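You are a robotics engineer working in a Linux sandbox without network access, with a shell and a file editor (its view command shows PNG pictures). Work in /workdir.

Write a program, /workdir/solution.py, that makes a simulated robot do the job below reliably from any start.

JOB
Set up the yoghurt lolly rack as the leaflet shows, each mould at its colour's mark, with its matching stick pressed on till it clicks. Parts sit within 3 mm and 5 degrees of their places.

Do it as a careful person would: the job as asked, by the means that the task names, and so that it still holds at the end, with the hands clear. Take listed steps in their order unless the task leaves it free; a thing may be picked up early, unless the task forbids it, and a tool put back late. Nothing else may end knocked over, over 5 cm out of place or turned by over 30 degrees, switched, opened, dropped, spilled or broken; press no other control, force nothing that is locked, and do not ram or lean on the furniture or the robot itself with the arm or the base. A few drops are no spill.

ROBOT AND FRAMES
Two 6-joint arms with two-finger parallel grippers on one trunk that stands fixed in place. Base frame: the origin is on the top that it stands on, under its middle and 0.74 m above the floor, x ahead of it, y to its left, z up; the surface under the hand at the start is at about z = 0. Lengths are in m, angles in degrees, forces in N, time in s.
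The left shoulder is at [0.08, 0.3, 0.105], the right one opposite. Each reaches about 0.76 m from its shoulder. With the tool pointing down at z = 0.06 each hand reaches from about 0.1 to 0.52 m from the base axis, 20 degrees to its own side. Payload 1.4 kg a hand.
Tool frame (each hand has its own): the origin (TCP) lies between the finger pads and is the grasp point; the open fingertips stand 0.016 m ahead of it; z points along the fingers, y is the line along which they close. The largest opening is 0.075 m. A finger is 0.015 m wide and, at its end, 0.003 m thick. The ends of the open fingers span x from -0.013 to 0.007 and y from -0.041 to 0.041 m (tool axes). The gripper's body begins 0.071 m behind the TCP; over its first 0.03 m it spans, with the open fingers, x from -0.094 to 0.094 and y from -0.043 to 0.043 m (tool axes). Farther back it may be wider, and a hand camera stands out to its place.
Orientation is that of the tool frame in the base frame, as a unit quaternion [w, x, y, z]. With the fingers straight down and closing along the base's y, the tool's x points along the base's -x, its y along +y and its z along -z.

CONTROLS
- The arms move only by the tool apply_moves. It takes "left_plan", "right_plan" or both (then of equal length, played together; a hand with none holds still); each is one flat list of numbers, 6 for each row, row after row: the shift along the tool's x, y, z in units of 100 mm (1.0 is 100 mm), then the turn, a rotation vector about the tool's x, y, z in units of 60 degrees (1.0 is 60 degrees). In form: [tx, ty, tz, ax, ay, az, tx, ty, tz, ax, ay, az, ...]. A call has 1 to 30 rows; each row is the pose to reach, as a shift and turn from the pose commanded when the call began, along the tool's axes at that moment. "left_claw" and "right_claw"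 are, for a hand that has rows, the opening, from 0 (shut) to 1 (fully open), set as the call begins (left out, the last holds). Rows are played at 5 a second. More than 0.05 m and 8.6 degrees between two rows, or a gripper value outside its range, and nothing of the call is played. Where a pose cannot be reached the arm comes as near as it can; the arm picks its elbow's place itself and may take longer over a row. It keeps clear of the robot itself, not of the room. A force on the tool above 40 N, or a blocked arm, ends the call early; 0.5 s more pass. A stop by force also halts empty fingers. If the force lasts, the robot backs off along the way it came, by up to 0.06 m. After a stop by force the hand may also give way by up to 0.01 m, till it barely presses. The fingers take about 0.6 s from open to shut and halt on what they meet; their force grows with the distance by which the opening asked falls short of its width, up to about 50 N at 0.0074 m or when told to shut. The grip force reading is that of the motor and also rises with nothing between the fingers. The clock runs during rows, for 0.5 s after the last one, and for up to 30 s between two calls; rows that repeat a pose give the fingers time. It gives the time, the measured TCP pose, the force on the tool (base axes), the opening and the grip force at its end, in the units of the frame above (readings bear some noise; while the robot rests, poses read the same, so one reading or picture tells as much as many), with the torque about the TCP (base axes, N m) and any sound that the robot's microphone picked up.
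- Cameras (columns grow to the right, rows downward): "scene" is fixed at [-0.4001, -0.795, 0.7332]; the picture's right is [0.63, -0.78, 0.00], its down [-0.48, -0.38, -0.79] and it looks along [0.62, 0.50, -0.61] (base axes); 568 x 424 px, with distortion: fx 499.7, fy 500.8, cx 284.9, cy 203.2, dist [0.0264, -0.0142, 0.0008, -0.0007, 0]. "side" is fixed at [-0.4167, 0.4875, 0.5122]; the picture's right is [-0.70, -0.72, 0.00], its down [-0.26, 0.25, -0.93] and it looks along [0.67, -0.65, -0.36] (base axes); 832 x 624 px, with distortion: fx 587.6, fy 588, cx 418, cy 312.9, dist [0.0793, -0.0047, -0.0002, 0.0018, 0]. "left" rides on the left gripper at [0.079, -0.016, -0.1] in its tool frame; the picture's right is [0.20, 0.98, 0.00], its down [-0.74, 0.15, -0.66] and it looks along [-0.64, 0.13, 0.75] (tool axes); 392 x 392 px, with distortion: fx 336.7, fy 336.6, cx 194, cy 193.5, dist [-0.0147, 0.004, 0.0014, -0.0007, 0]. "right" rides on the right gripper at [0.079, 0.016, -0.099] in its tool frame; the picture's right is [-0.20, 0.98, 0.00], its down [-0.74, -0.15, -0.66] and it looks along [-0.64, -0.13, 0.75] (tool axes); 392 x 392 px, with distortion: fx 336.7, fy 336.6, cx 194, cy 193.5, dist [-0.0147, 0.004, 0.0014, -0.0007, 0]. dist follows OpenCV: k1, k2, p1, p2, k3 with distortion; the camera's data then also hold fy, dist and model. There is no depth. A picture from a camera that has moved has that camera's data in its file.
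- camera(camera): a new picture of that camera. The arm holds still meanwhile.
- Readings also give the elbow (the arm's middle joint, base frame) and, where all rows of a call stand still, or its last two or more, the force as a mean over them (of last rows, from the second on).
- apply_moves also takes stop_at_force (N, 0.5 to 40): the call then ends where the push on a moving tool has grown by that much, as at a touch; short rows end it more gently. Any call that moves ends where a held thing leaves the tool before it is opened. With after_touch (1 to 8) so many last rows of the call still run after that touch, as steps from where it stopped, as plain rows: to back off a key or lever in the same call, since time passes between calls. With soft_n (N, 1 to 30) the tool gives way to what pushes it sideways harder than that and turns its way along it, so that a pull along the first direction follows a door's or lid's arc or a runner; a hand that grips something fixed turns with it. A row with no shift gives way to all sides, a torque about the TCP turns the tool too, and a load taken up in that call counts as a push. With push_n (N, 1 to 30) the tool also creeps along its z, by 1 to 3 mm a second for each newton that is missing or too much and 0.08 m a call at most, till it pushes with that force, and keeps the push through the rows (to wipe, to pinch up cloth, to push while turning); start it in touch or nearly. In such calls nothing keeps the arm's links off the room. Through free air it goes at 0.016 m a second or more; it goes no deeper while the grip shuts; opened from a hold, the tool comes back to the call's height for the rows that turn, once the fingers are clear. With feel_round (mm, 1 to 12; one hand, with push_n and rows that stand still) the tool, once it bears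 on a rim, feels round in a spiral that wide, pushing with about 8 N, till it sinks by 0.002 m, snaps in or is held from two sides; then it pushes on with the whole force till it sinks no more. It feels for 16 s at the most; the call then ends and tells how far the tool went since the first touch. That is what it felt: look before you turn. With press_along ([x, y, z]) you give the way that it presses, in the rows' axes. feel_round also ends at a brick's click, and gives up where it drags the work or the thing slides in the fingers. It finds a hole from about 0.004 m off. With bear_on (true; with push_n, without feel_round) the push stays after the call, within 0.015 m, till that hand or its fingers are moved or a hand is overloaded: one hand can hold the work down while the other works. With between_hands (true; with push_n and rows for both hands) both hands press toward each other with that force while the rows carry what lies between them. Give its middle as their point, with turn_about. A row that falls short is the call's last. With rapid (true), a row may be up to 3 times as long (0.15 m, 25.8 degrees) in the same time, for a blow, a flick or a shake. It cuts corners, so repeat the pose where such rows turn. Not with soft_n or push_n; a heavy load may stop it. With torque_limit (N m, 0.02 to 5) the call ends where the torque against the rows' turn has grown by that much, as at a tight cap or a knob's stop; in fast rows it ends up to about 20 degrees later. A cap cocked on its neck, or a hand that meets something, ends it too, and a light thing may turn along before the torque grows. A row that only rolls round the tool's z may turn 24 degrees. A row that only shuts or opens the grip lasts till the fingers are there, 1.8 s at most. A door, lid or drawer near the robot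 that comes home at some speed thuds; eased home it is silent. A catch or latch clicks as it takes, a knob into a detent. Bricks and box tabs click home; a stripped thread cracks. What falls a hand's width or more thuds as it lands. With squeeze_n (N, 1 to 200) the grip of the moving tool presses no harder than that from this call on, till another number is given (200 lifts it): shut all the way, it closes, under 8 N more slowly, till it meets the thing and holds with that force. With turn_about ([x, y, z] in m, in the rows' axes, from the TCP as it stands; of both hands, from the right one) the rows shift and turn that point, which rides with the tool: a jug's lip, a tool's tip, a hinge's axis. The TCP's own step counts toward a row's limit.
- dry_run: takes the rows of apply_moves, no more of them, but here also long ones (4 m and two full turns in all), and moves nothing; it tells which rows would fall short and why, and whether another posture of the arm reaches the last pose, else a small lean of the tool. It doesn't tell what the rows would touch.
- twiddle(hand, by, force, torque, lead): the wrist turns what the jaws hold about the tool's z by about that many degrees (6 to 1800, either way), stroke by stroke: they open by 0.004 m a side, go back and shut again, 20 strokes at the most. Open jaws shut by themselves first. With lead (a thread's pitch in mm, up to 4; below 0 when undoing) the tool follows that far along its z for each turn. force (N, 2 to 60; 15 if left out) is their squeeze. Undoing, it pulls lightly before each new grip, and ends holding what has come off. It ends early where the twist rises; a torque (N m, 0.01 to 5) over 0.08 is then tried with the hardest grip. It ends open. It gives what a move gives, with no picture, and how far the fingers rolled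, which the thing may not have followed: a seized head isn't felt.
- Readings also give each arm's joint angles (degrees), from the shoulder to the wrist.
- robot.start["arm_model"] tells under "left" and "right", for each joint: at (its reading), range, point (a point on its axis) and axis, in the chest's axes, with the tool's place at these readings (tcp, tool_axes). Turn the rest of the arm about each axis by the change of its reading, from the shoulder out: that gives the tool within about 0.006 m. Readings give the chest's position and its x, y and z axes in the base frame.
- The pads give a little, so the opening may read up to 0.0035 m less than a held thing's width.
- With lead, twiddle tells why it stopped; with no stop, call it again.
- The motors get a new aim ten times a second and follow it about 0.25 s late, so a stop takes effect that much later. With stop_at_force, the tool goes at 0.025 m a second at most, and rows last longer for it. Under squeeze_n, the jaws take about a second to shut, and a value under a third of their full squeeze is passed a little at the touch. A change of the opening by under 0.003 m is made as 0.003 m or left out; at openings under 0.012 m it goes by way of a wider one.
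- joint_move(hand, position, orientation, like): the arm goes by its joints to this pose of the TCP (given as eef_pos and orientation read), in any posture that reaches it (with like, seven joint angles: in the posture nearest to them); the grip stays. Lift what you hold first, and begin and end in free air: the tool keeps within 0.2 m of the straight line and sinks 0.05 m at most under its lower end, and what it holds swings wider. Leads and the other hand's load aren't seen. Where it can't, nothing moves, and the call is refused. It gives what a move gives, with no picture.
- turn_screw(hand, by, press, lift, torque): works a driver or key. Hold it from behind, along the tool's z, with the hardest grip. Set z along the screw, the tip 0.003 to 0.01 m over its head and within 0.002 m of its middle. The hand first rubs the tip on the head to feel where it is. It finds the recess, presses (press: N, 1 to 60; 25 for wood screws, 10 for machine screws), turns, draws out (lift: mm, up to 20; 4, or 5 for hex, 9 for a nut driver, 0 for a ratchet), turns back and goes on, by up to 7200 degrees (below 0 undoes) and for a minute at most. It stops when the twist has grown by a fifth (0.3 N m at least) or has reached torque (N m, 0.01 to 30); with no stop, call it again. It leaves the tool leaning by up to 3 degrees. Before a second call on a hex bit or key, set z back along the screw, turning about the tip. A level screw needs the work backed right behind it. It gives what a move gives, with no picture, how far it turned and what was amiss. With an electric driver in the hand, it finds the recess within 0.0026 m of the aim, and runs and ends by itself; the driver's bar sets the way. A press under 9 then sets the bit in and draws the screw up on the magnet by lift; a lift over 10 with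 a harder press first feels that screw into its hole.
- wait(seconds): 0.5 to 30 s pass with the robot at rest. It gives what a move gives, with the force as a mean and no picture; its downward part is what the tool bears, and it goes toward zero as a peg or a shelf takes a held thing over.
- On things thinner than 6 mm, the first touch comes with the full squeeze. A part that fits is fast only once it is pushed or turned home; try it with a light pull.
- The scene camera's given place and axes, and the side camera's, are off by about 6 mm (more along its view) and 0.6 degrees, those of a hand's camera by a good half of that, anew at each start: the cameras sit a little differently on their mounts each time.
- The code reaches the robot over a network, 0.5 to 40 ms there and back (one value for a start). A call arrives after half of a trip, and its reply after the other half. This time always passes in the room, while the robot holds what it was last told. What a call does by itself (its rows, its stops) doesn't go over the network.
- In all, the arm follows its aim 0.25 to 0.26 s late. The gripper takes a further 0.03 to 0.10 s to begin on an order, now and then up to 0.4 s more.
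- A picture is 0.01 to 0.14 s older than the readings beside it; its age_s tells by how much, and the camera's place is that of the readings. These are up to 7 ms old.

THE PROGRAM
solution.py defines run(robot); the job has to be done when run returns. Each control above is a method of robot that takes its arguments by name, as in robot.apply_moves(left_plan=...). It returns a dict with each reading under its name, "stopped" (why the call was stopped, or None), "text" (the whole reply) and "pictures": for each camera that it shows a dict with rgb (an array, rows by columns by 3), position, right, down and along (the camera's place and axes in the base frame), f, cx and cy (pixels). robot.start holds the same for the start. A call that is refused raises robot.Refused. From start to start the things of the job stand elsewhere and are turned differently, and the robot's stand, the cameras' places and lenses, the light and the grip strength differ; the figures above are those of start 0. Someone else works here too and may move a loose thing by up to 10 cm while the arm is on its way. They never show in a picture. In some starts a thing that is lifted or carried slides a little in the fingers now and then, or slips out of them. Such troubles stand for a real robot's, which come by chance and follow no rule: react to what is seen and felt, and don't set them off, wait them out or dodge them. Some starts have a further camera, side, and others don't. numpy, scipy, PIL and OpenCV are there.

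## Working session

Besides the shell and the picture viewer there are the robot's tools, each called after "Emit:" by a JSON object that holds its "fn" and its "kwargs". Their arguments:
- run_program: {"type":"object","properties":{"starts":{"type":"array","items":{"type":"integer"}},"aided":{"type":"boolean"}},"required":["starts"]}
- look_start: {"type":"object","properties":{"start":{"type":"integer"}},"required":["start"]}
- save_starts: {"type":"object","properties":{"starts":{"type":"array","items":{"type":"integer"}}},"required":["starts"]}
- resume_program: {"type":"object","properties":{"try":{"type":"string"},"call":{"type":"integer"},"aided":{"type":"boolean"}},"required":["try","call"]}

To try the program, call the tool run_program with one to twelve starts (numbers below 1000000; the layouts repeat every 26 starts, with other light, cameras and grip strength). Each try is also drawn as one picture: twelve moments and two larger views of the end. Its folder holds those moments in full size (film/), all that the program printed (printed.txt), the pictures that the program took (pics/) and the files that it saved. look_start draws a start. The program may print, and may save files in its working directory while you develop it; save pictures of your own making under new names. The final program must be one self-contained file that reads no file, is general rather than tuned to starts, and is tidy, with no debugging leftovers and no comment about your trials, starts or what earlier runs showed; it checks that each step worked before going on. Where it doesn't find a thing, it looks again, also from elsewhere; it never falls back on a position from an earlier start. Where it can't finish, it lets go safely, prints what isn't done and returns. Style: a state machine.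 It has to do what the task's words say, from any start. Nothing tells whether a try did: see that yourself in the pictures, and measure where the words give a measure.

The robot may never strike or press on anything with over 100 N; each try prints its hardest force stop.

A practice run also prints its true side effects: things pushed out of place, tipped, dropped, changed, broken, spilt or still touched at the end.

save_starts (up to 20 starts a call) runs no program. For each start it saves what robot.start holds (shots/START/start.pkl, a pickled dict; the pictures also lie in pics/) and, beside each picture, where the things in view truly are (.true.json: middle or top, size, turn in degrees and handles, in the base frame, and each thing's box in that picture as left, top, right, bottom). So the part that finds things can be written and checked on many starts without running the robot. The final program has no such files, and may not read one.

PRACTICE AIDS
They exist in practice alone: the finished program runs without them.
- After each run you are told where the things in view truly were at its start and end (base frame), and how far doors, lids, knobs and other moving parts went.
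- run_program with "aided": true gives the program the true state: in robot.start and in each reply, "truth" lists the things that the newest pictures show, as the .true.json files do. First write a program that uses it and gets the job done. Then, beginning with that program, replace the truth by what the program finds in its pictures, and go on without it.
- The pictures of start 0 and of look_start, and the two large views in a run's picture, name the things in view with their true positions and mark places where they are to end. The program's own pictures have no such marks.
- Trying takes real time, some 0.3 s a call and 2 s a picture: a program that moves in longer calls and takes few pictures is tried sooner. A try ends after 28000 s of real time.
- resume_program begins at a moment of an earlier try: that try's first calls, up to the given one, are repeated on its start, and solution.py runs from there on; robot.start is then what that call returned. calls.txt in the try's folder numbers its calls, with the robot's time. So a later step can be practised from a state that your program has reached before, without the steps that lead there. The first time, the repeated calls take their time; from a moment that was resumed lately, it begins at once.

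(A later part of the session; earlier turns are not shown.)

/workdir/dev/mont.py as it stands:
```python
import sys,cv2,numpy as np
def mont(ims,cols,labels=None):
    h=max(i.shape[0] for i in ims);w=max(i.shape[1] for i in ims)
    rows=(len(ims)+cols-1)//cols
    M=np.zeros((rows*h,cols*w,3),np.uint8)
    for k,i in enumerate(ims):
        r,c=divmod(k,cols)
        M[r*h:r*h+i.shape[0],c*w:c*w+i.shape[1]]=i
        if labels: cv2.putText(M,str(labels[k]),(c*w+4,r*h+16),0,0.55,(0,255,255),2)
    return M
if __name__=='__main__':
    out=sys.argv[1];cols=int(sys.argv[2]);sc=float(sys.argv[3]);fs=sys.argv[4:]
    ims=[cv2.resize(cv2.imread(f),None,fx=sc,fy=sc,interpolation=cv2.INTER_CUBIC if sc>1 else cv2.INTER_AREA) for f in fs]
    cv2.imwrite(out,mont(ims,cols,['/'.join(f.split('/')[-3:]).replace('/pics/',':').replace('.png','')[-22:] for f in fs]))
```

View /workdir/tmp/a.png

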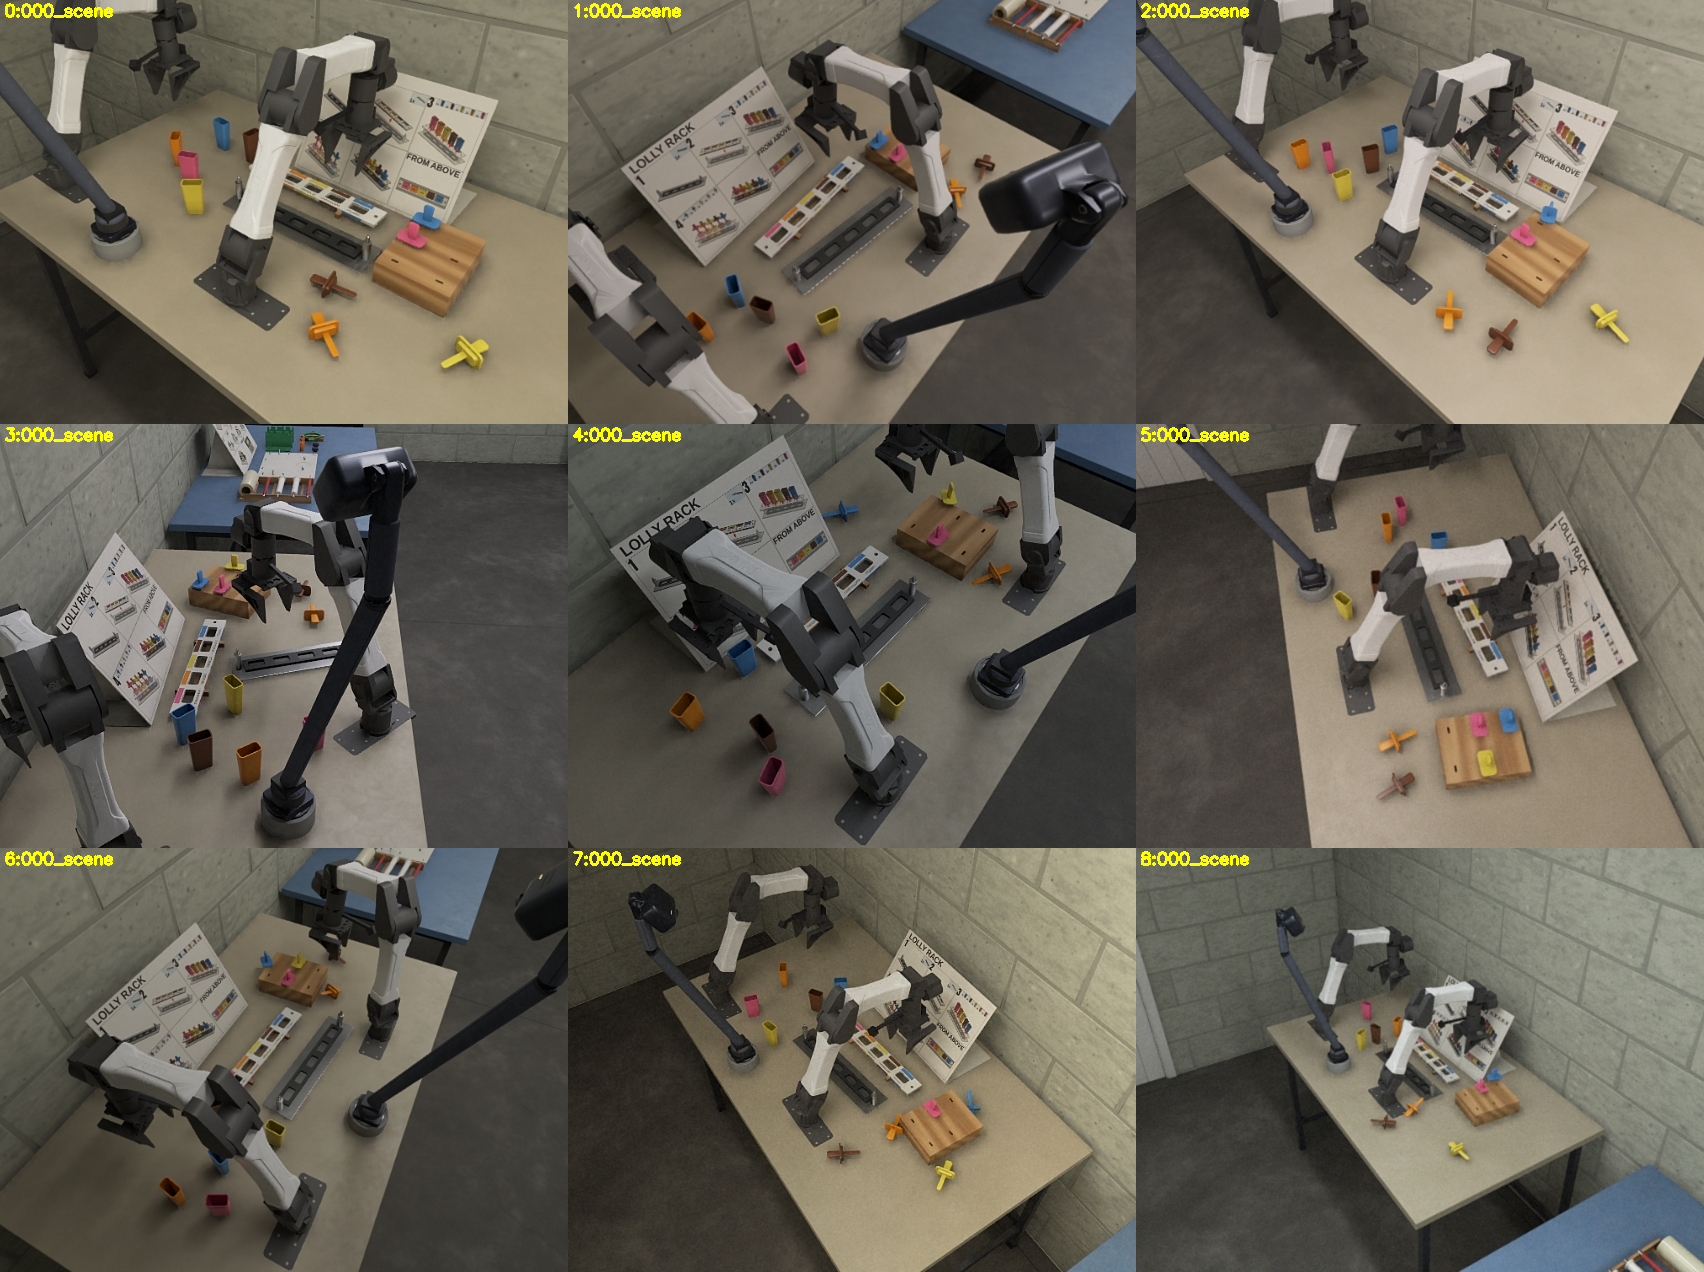

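```bash
cd /workdir; python3 dev/mont.py tmp/a.png 3 1 shots/{9,10,11,12,13,14,15,16,17}/pics/000_scene.png;  python3 dev/mont.py tmp/b.png 3 1 shots/{18,19,20,21,22,23,24,25,29}/pics/000_scene.png
```

```text
(no output)
```

View /workdir/tmp/a.png

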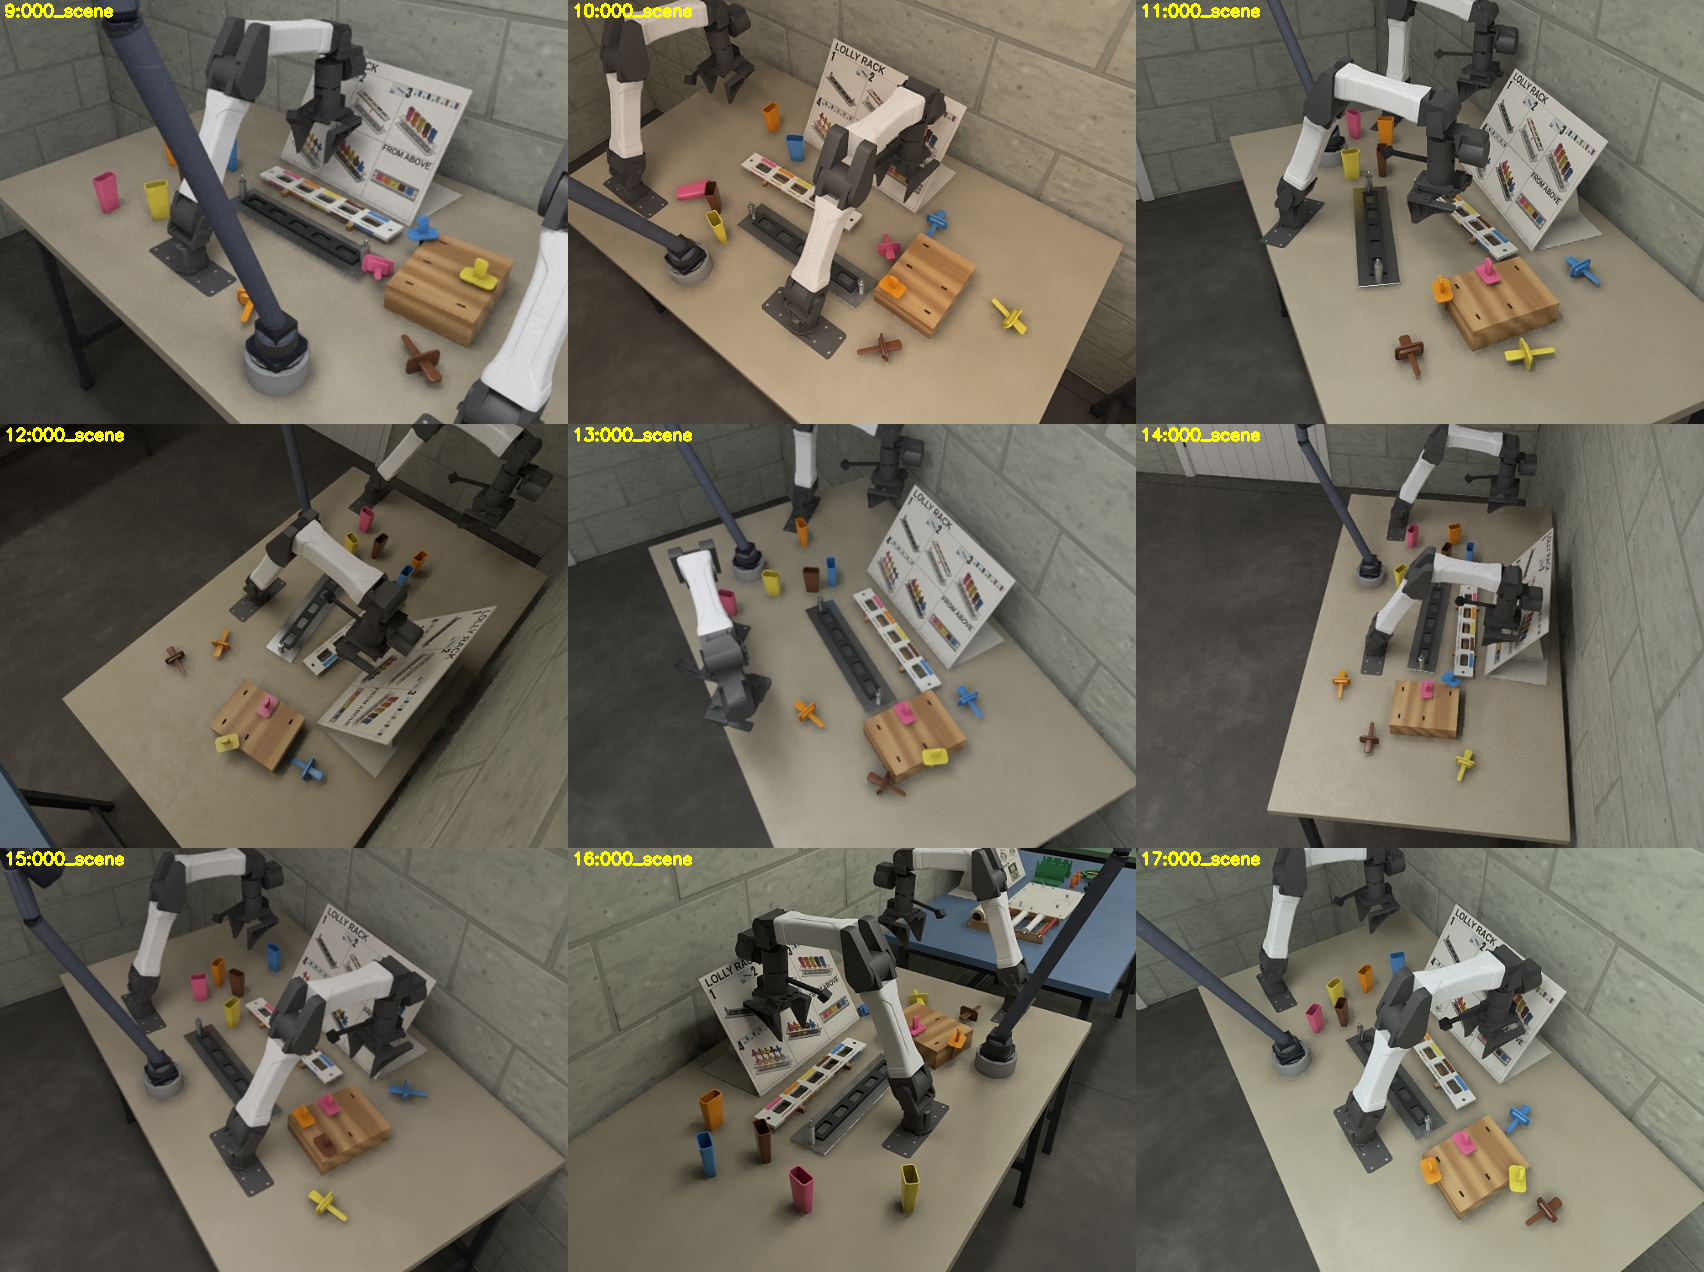

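View /workdir/tmp/b.png

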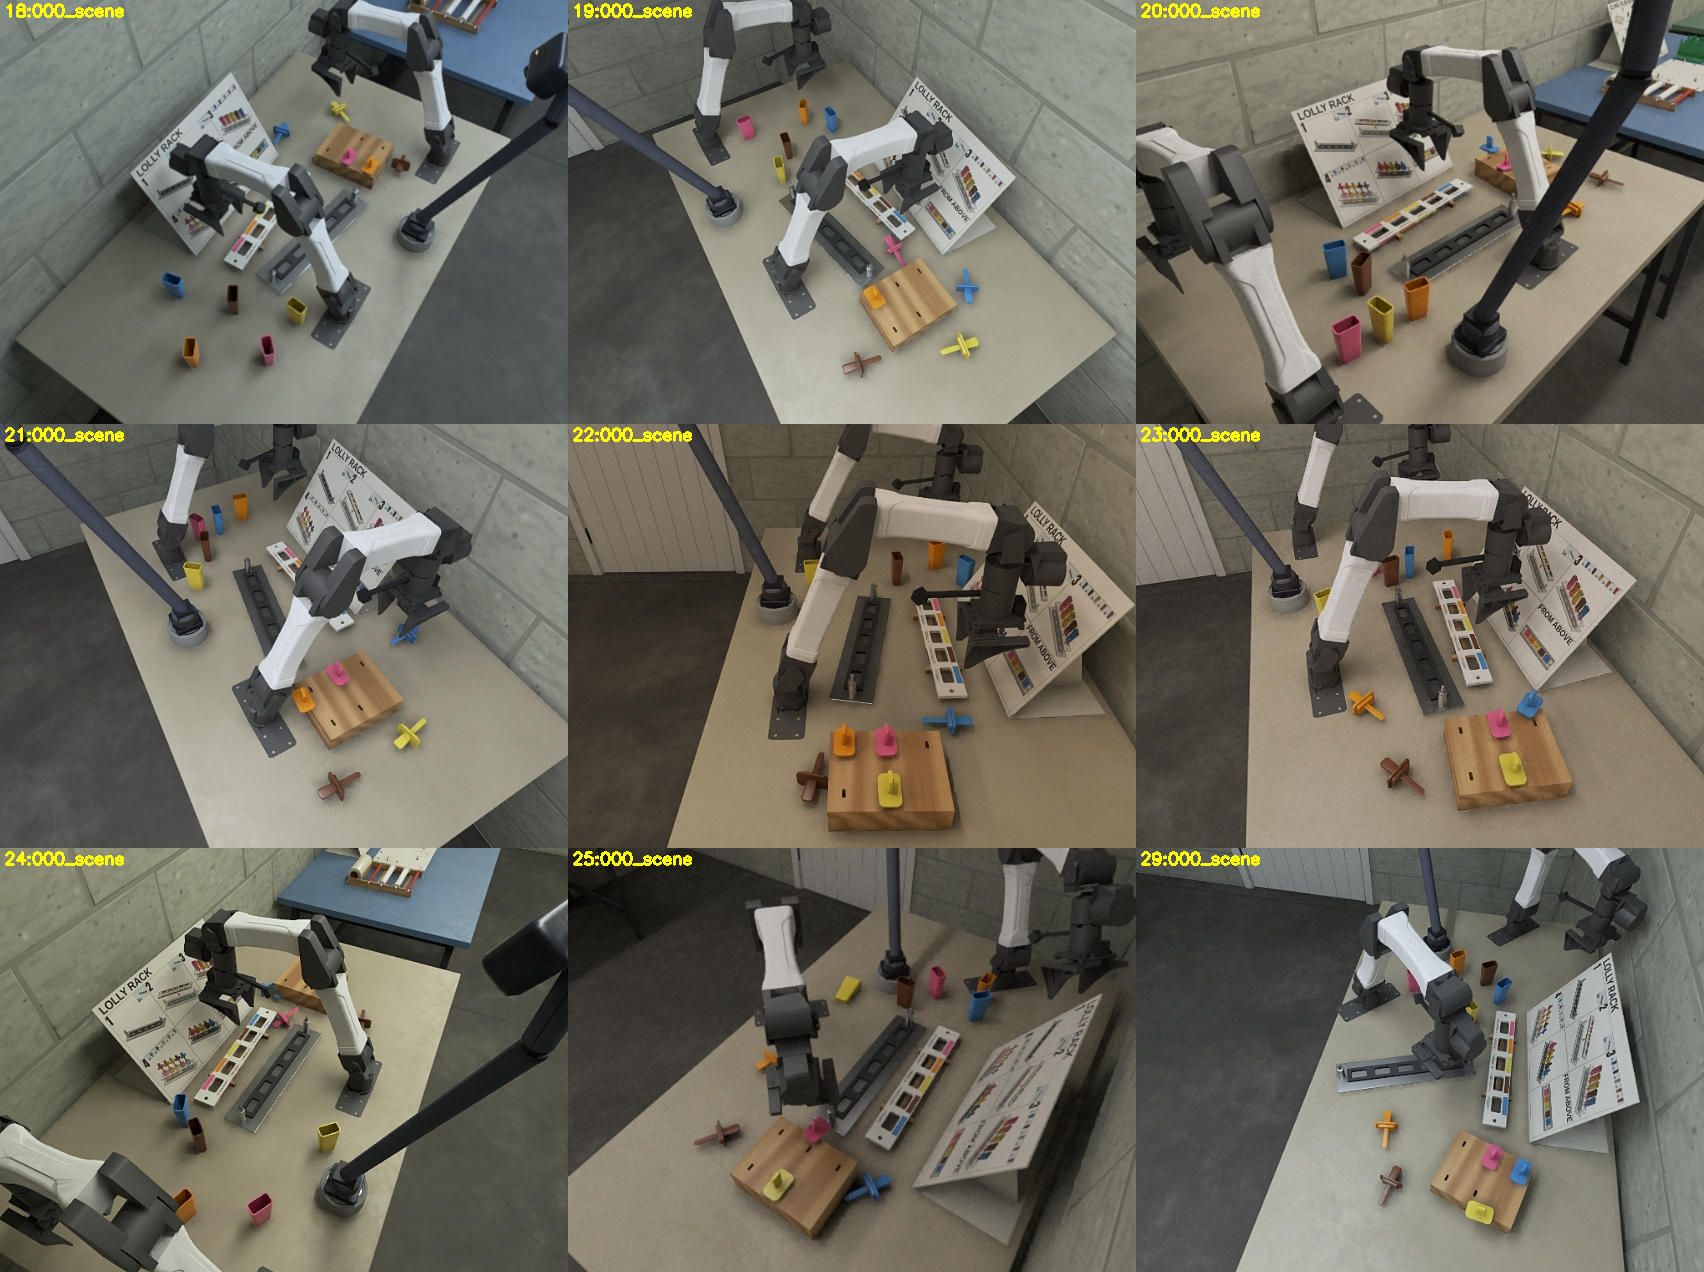

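Emit:
{"fn": "look_start", "kwargs": {"start": 9}}

```text
time_s: 0.0
left_eef_pos: [0.3993, 0.2977, 0.1192]
left_orientation: [0.003, -0.001, 1.0, -0.002]
left_contact_force: [0.2, 0.3, -1.4]
left_ft_torque: [-0.01, 0.01, 0.02]
left_finger_gap: 0.075
left_grasp_force: 0.1
left_joint angles: [0.2, 24.6, 0.0, 75.7, 79.3, 89.8, 0.3]
left_elbow: [0.1901, 0.299, 0.3449]
right_eef_pos: [0.397, -0.298, 0.1315]
right_orientation: [-0.002, 0.002, 1.0, 0.001]
right_contact_force: [0.0, 1.2, -0.5]
right_ft_torque: [-0.01, 0.0, 0.03]
right_finger_gap: 0.075
right_grasp_force: 0.1
right_joint angles: [0.2, 24.9, 0.0, 72.7, 82.6, 89.9, 0.4]
right_elbow: [0.191, -0.299, 0.3451]
chest position: [0.0001, 0.0001, 0.1049]
chest axes: [[1.0, 0.0, 0.0], [0.0, 1.0, 0.0], [0.0, 0.0, 1.0]]
pictures: runs/003_start9/pics/000_scene.png, runs/003_start9/pics/000_right.png, runs/003_start9/pics/000_left.png, runs/003_start9/pics/000_side.png
```

```bash
cd /workdir; python3 - <<'E'
import json,pickle,numpy as np,cv2
for s in range(26):
    th={}
    for c in ['scene','side','left','right']:
        for t in json.load(open(f'/workdir/shots/{s}/pics/000_{c}.true.json'))['things']:
            th[(t['name'],tuple(t['centre']))]=t
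    print(s,[ (t['name'][6:],t['tilt'],t['foot_top_z']) for t in th.values() if t['tilt'] not in (0,) and not (t['tilt']==90 and t['centre'][2]==0.018)])
# biggest leaflet views
L=[]
for s in range(32):
    for c in ['scene','side']:
        for t in json.load(open(f'/workdir/shots/{s}/pics/000_{c}.true.json'))['things']:
            if t['name']=='leaflet':
                b=t['box'];L.append(((b[2]-b[0])*(b[3]-b[1]),s,c,b))
L.sort(reverse=True)
import sys;sys.path.insert(0,'dev');from mont import mont
ims=[]
for a,s,c,b in L[:12]:
    im=cv2.imread(f'shots/{s}/pics/000_{c}.png')[b[1]:b[3],b[0]:b[2]]
    k=min(480/im.shape[1],420/im.shape[0]);ims.append(cv2.resize(im,None,fx=k,fy=k,interpolation=cv2.INTER_CUBIC))
cv2.imwrite('tmp/a.png',mont(ims,4,[(s,c) for a,s,c,b in L[:12]]))
E
```

```text
0 []
1 []
2 [('stick', 1, [0.006, 0.103])]
3 [('stick', 2, [0.006, 0.103])]
4 [('stick', 74, [-0.016, 0.045]), ('stick', 6, [0.003, 0.104])]
5 []
6 [('stick', 112, [-0.013, 0.055]), ('stick', 3, [0.005, 0.103])]
7 [('stick', 112, [-0.013, 0.055])]
8 [('stick', 112, [-0.013, 0.055]), ('stick', 3, [0.006, 0.103])]
9 [('stick', 106, [-0.011, 0.057]), ('stick', 5, [0.004, 0.104])]
10 [('mould', 88, [-0.004, 0.027]), ('stick', 74, [-0.016, 0.045]), ('stick', 112, [-0.013, 0.055])]
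11 [('stick', 9, [0.002, 0.104])]
12 [('stick', 4, [0.005, 0.103]), ('stick', 74, [-0.016, 0.045])]
13 [('stick', 3, [0.005, 0.103])]
14 [('stick', 8, [0.002, 0.105])]
15 []
16 [('stick', 7, [0.003, 0.104]), ('stick', 112, [-0.013, 0.055])]
17 [('stick', 3, [0.006, 0.103]), ('stick', 5, [0.004, 0.104])]
18 [('stick', 74, [-0.016, 0.045])]
19 [('stick', 74, [-0.016, 0.045])]
20 [('stick', 2, [0.005, 0.103])]
21 [('stick', 4, [0.005, 0.103])]
22 []
23 [('stick', 1, [0.007, 0.102])]
24 [('stick', 112, [-0.013, 0.055])]
25 [('mould', 88, [-0.004, 0.027]), ('stick', 4, [0.004, 0.103])]Traceback (most recent call last):
  File "<stdin>", line 20, in <module>
ZeroDivisionError: division by zero
```

View /workdir/tmp/a.png

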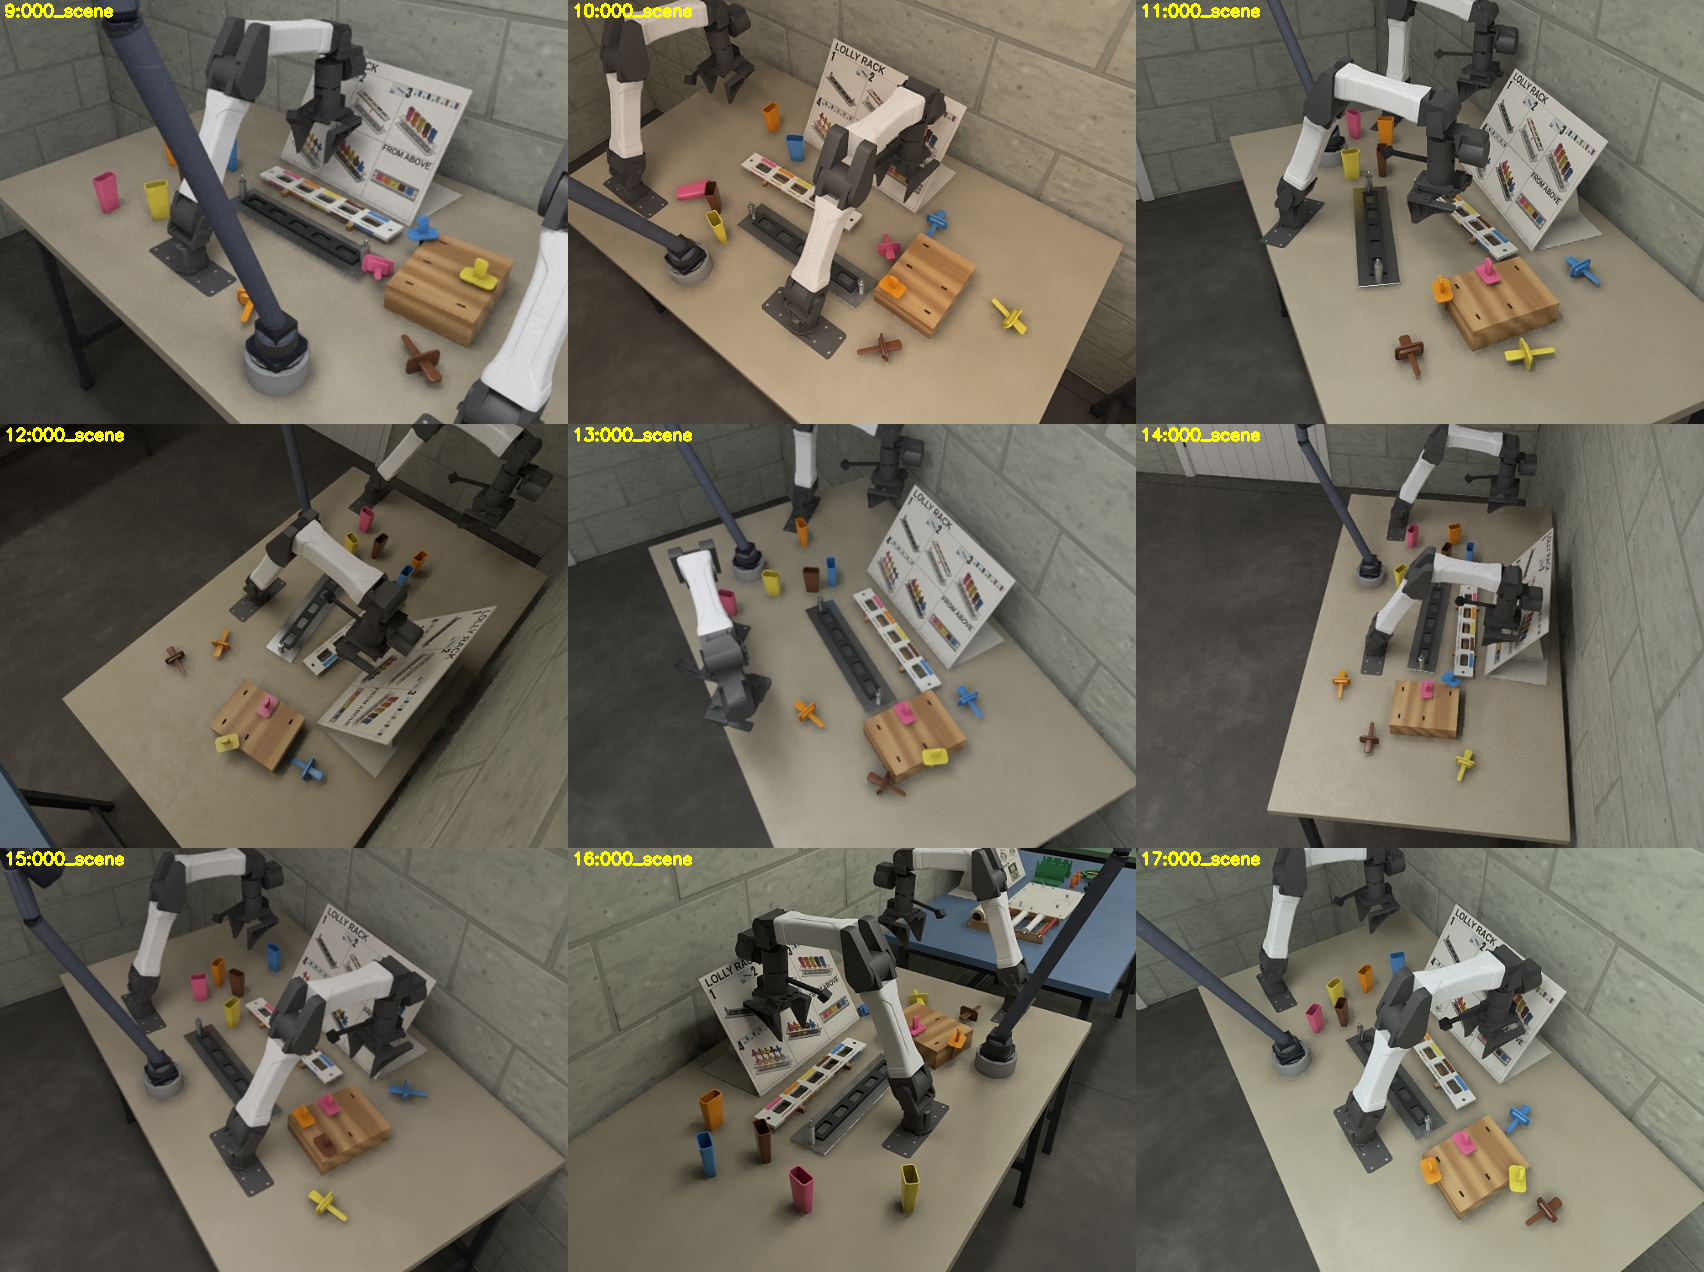

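View /workdir/runs/003_start9/pics/000_scene.png

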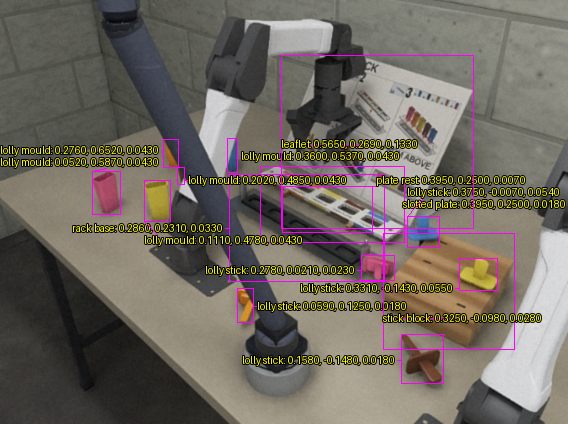

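```bash
cd /workdir; python3 - <<'E'
import json,pickle,numpy as np,cv2
L=[]
for s in range(32):
    for c in ['scene','side']:
        for t in json.load(open(f'/workdir/shots/{s}/pics/000_{c}.true.json'))['things']:
            if t['name']=='leaflet':
                b=[max(0,x) for x in t['box']];L.append(((b[2]-b[0])*(b[3]-b[1]),s,c,b))
L.sort(reverse=True)
import sys;sys.path.insert(0,'dev');from mont import mont
ims=[]
for a,s,c,b in L[:6]:
    im=cv2.imread(f'shots/{s}/pics/000_{c}.png')[b[1]:b[3],b[0]:b[2]]
    k=min(560/im.shape[1],480/im.shape[0]);ims.append(cv2.resize(im,None,fx=k,fy=k,interpolation=cv2.INTER_CUBIC))
cv2.imwrite('tmp/c.png',mont(ims,3,[(s,c) for a,s,c,b in L[:6]]))
E
```

```text
(no output)
```

View /workdir/tmp/c.png

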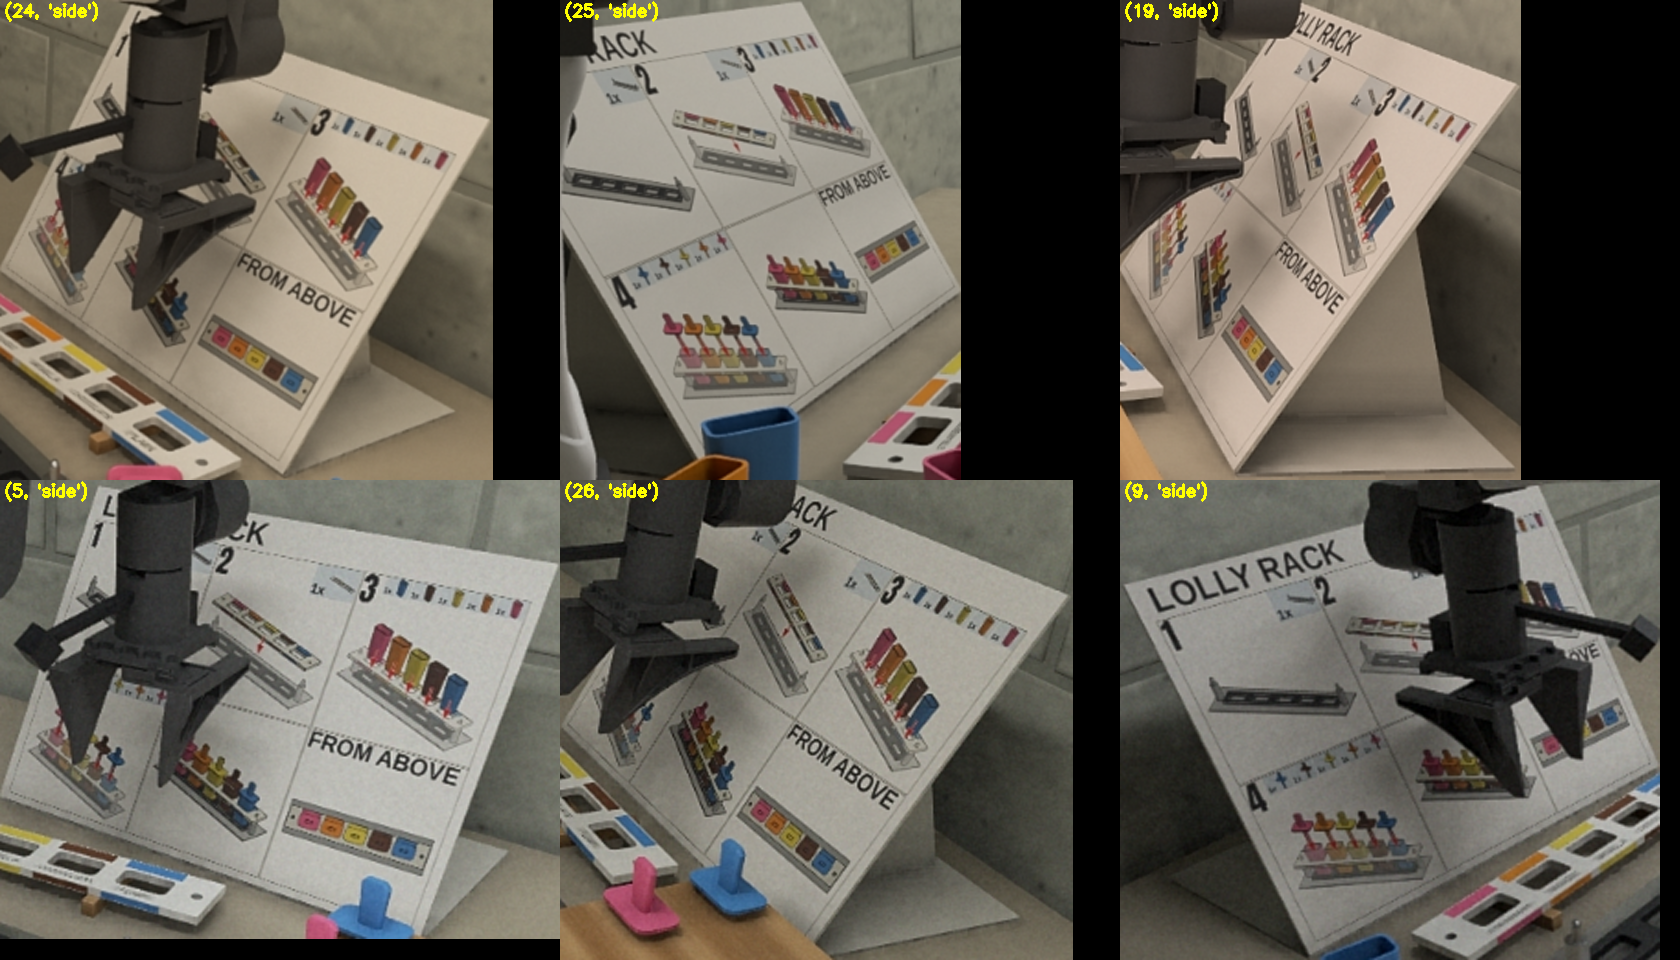

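```bash
cd /workdir; cat > dev/kin.py <<'E'
import numpy as np
from scipy.spatial.transform import Rotation as Rot
BASE={'left':np.array([0.06,0.3,0.0]),'right':np.array([0.06,-0.3,0.0])}
L0,H0,L1,L2,A2,L3,L4=0.02,0.105,0.264,np.hypot(.245,.06),np.arctan2(.06,.245),0.074,0.1663
QLO=np.radians([-148,-88,2,-88,-88,-118]);QHI=np.radians([173,118,175,88,88,118])
def Rx(a):c,s=np.cos(a),np.sin(a);return np.array([[1,0,0],[0,c,-s],[0,s,c]])
def Ry(a):c,s=np.cos(a),np.sin(a);return np.array([[c,0,s],[0,1,0],[-s,0,c]])
def Rz(a):c,s=np.cos(a),np.sin(a);return np.array([[c,-s,0],[s,c,0],[0,0,1]])
def T(R=np.eye(3),p=(0,0,0)):
    M=np.eye(4);M[:3,:3]=R;M[:3,3]=p;return M
def q_from_reading(side,a):
    a=np.radians(a);s=1 if side=='right' else -1
    return np.array([s*a[0],a[1],a[3],a[4],s*(a[5]-np.pi/2),s*a[6]])
def reading_from_q(side,q):
    s=1 if side=='right' else -1
    return [float(x) for x in np.degrees([s*q[0],q[1],0,q[2],q[3],s*q[4]+np.pi/2,s*q[5]])]
def frames(side,q):
    R=Rz(q[0]);p=BASE[side]+R@[L0,0,H0];P=[p]
    p=p+R@Ry(q[1])@[0,0,L1];P.append(p)
    p=p+R@Ry(q[1]+q[2]-A2)@[0,0,L2];P.append(p)
    R=R@Ry(q[1]+q[2]+q[3]);p=p+R@[0,0,L3];P.append(p)
    R=R@Rx(q[4])@Rz(q[5]);p=p+R@[0,0,L4];P.append(p)
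    return P,R
def fk(side,q):
    P,R=frames(side,q);return T(R,P[-1])
def ik(side,M):
    R,p=M[:3,:3],M[:3,3]
    w=p-L4*R[:,2]-BASE[side]
    q1=np.arctan2(w[1],w[0]);Rl=Rz(-q1)@R;z=Rl[:,2]
    q5=-np.arcsin(np.clip(z[1],-1,1));pit=np.arctan2(z[0],z[2])%(2*np.pi)
    X=(Ry(pit)@Rx(q5)).T@Rl;q6=np.arctan2(X[1,0],X[0,0])
    r=np.hypot(w[0],w[1])-L0-L3*np.sin(pit);h=w[2]-H0-L3*np.cos(pit)
    c=(r*r+h*h-L1*L1-L2*L2)/(2*L1*L2)
    if abs(c)>1:return None
    e=np.arccos(c);q2=np.arctan2(r,h)-np.arctan2(L2*np.sin(e),L1+L2*c);q3=e+A2
    return np.array([q1,q2,q3,pit-q2-q3,q5,q6])
def pose_of(r,side):
    w,x,y,z=r[side+'_orientation'];return T(Rot.from_quat([x,y,z,w]).as_matrix(),r[side+'_eef_pos'])
def quat(R):
    x,y,z,w=Rot.from_matrix(R).as_quat();return [float(w),float(x),float(y),float(z)]
E
python3 - <<'E'
import sys;sys.path.insert(0,'/workdir/dev')
from kin import *
import pickle
np.set_printoptions(precision=4,suppress=True)
for s in (0,13,25):
  d=pickle.load(open(f'/workdir/shots/{s}/start.pkl','rb'))
  for side in ('left','right'):
    q=q_from_reading(side,d['arm_model'][side]['at']);M=fk(side,q);N=pose_of(d,side)
    print(s,side,np.degrees(q),N[:3,3],(M-N)[:3,3],np.degrees(Rot.from_matrix(M[:3,:3].T@N[:3,:3]).as_rotvec()),np.degrees(ik(side,N)-q))
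for s in range(32):
  d=pickle.load(open(f'/workdir/shots/{s}/start.pkl','rb'))
  print(s,d['left_eef_pos'],d['right_eef_pos'],end=' | ')
  for side in ('left','right'):
    N=pose_of(d,side);c=d['pictures'][side];C=T(np.array([c['right'],c['down'],c['along']]).T,c['position']);X=np.linalg.inv(N)@C
    print(X[:3,3],np.degrees(Rot.from_matrix(X[:3,:3]).as_rotvec()).round(1),end=' ')
  print()
  if s>5 and s<12:break
E
```

```text
0 left [-0.24 24.82 74.29 80.92  0.24 -0.28] [0.398  0.2975 0.1248] [ 0.0441  0.0002 -0.    ] [-0.0107 -0.031   0.0401] [ -0.071  -10.3868  14.0311  -3.6755  -0.0108  -0.031 ]
0 right [ 0.23 24.83 72.96 81.83 -0.18  0.33] [ 0.3993 -0.2979  0.1304] [ 0.044  -0.      0.0001] [-0.0473 -0.0792  0.0152] [  0.0135 -10.5019  14.2228  -3.8004  -0.0468   0.029 ]
13 left [-0.34  4.11 98.93 76.96  0.16 -0.43] [0.3073 0.2977 0.1312] [ 0.0438  0.0001 -0.    ] [ 0.0692 -0.0011 -0.0246] [-0.0388 -9.5244  9.41    0.1126  0.0692 -0.0634]
13 right [-52.33   2.73 100.42  76.83   0.46 -52.32] [ 0.1889 -0.5263  0.1315] [ 0.0441 -0.     -0.0004] [ 0.0468  0.1065 -0.0102] [-7.641  -5.3519  5.2658  0.0379  0.1089 -7.6513]
25 left [ -0.4  -20.85 110.66  61.7    0.05   0.23] [0.3067 0.2982 0.1805] [ 0.0388 -0.0003  0.0208] [0.0395 0.0008 0.0568] [ 0.0624 -9.4539  9.9304 -0.4754  0.0693  0.1116]
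25 right [ 0.21 24.63 75.02 80.1  -0.27  0.29] [ 0.3987 -0.2979  0.1225] [0.044  0.0001 0.0003] [-0.0726  0.0196  0.0354] [ -0.0231 -10.2632  13.908   -3.6255  -0.0728   0.0122]
0 [0.398, 0.2975, 0.1248] [0.3993, -0.2979, 0.1304] | [ 0.0784 -0.0168 -0.0985] [-34.4 -28.   74.7] [ 0.0803  0.0162 -0.1005] [-29.5 -36.3  96.8] 
1 [0.3978, 0.2975, 0.1316] [0.3969, -0.2978, 0.1309] | [ 0.0786 -0.0168 -0.098 ] [-34.4 -28.   74.7] [ 0.0807  0.0162 -0.1009] [-29.5 -36.3  96.7] 
2 [0.3989, 0.2974, 0.1312] [0.3982, -0.2983, 0.1308] | [ 0.0786 -0.0165 -0.0982] [-34.4 -28.   74.7] [ 0.0806  0.0162 -0.1005] [-29.4 -36.4  96.8] 
3 [0.3071, 0.2974, 0.1311] [0.3983, -0.2977, 0.1308] | [ 0.0788 -0.0165 -0.0984] [-34.3 -27.9  74.7] [ 0.0804  0.016  -0.101 ] [-29.4 -36.1  96.7] 
4 [0.3964, 0.2981, 0.1315] [0.3973, -0.2981, 0.1307] | [ 0.0787 -0.0166 -0.0984] [-34.4 -28.   74.6] [ 0.0803  0.0163 -0.1009] [-29.5 -36.2  96.7] 
5 [0.3985, 0.2976, 0.1316] [0.398, -0.2987, 0.1307] | [ 0.0784 -0.017  -0.098 ] [-34.4 -28.   74.7] [ 0.0806  0.0163 -0.1008] [-29.4 -36.3  96.7] 
6 [0.3985, 0.2977, 0.1319] [0.2679, -0.467, 0.1309] | [ 0.0787 -0.0168 -0.098 ] [-34.3 -28.   74.7] [ 0.0809  0.0164 -0.1008] [-29.5 -36.2  96.7] 
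```

```bash
cd /workdir; sed -i 's/p=p+R@\[0,0,L4\]/p=p+R@[X4,0,L4]/; s/w=p-L4\*R\[:,2\]-BASE/w=p-R@[X4,0,L4]-BASE/; s/^QLO=/X4=0.044\nQLO=/' dev/kin.py
cat > dev/explib.py <<'E'
import pickle,os
class Ex:
    def __init__(s,robot):
        s.robot=robot;s.r=robot.start;s.log=[];s.cmd={}
    def note(s,r,tag):
        s.r=r;s.log.append((tag,r));return r
    def pose(s,side):return pose_of(s.r,side)
    def jm(s,side,M,tag='jm'):
        q=ik(side,M)
        try:
            r=s.robot.joint_move(hand=side,position=[float(x) for x in M[:3,3]],orientation=quat(M[:3,:3]),like=reading_from_q(side,q))
        except Exception as e:
            print('refused',e);return None
        s.cmd[side]=M;s.note(r,(tag,side,M));s.show(side,M,tag);return r
    def show(s,side,M,tag=''):
        N=s.pose(side);r=s.r
        print(tag,side,'t',r['time_s'],'err mm',((N-M)[:3,3]*1000).round(1),'deg',np.degrees(Rot.from_matrix(N[:3,:3]@M[:3,:3].T).as_rotvec()).round(2),'F',r[side+'_contact_force'],'gap',r[side+'_finger_gap'],r['stopped'],list(r['pictures']))
    def mv(s,side,M,claw=None,step=0.03,astep=6,hold=0,tag='mv',**kw):
        C=s.cmd[side];D=np.linalg.inv(C)@M;rv=Rot.from_matrix(D[:3,:3]).as_rotvec()
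        n=int(max(1,np.ceil(np.linalg.norm(D[:3,3])/step),np.ceil(np.degrees(np.linalg.norm(rv))/astep)))
        rows=[]
        for k in list(range(1,n+1))+[n]*hold: rows+=list(D[:3,3]*k/n*10)+list(np.degrees(rv)*k/n/60)
        a={side+'_plan':[float(x) for x in rows]}
        if claw is not None:a[side+'_claw']=claw
        r=s.robot.apply_moves(**a,**kw);s.cmd[side]=M;s.note(r,(tag,side,M));s.show(side,M,tag);return r
    def pic(s,cam):
        r=s.robot.camera(camera=cam);s.log.append((('pic',cam,None),r));return r
    def save(s,n='log.pkl'):pickle.dump(s.log,open(n,'wb'))
def down(yaw=0,pitch=0,roll=0):
    # yaw: heading of -x tool; pitch>0: fingers point outward
    return Rz(np.radians(yaw))@Ry(np.radians(180-pitch))@Rz(np.radians(roll))
def lookat(side,tgt,dist,R):
    c=np.array([0.079,0.016 if side=='right' else -0.016,-0.1]);a=np.array([-0.45,-0.09 if side=='right' else 0.09,0.89])
    return T(R,np.array(tgt)-R@(c+a*dist))
def truth(r,name):return [t for t in r['truth'] if t['name']==name] if isinstance(r['truth'],list) else r['truth']
E
cat > dev/e1.py <<'E'
def run(robot):
    e=Ex(robot);print(os.getcwd());print(robot.start.keys());print(str(robot.start['truth'])[:1500])
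    s='right'
    e.jm(s,T(down(0),[0.3,-0.3,0.22]));print(e.r['text']);e.pic(s)
    e.mv(s,T(down(0,30),[0.33,-0.3,0.25]));print(e.r['text'])
    e.pic(s)
    for tgt,dist,R in [((0.41,-0.217,0.02),0.3,down(10,-10)),((0.29,-0.43,0.05),0.22,down(-20,0)),((0.29,-0.263,0.02),0.25,down(0,-15)),((0.29,-0.1,0.05),0.22,down(40,0)),((0.41,-0.35,0.02),0.22,down(0,-15)),((0.41,-0.1,0.02),0.22,down(30,-15)),
        ((0.257,0.053,0.06),0.24,down(60,0)),((0.344,-0.507,0.07),0.2,down(-35,10)),((0.187,-0.693,0.02),0.2,down(-70,-10)),((0.177,-0.436,0.02),0.2,down(-50,-20))]:
        M=lookat(s,tgt,dist,R);q=ik(s,M);print(M[:3,3],None if q is None else np.degrees(q).round())
        if q is not None and e.jm(s,M):e.pic(s)
    e.save()
E
cat dev/kin.py dev/explib.py dev/e1.py > solution.py
```

```text
(no output)
```

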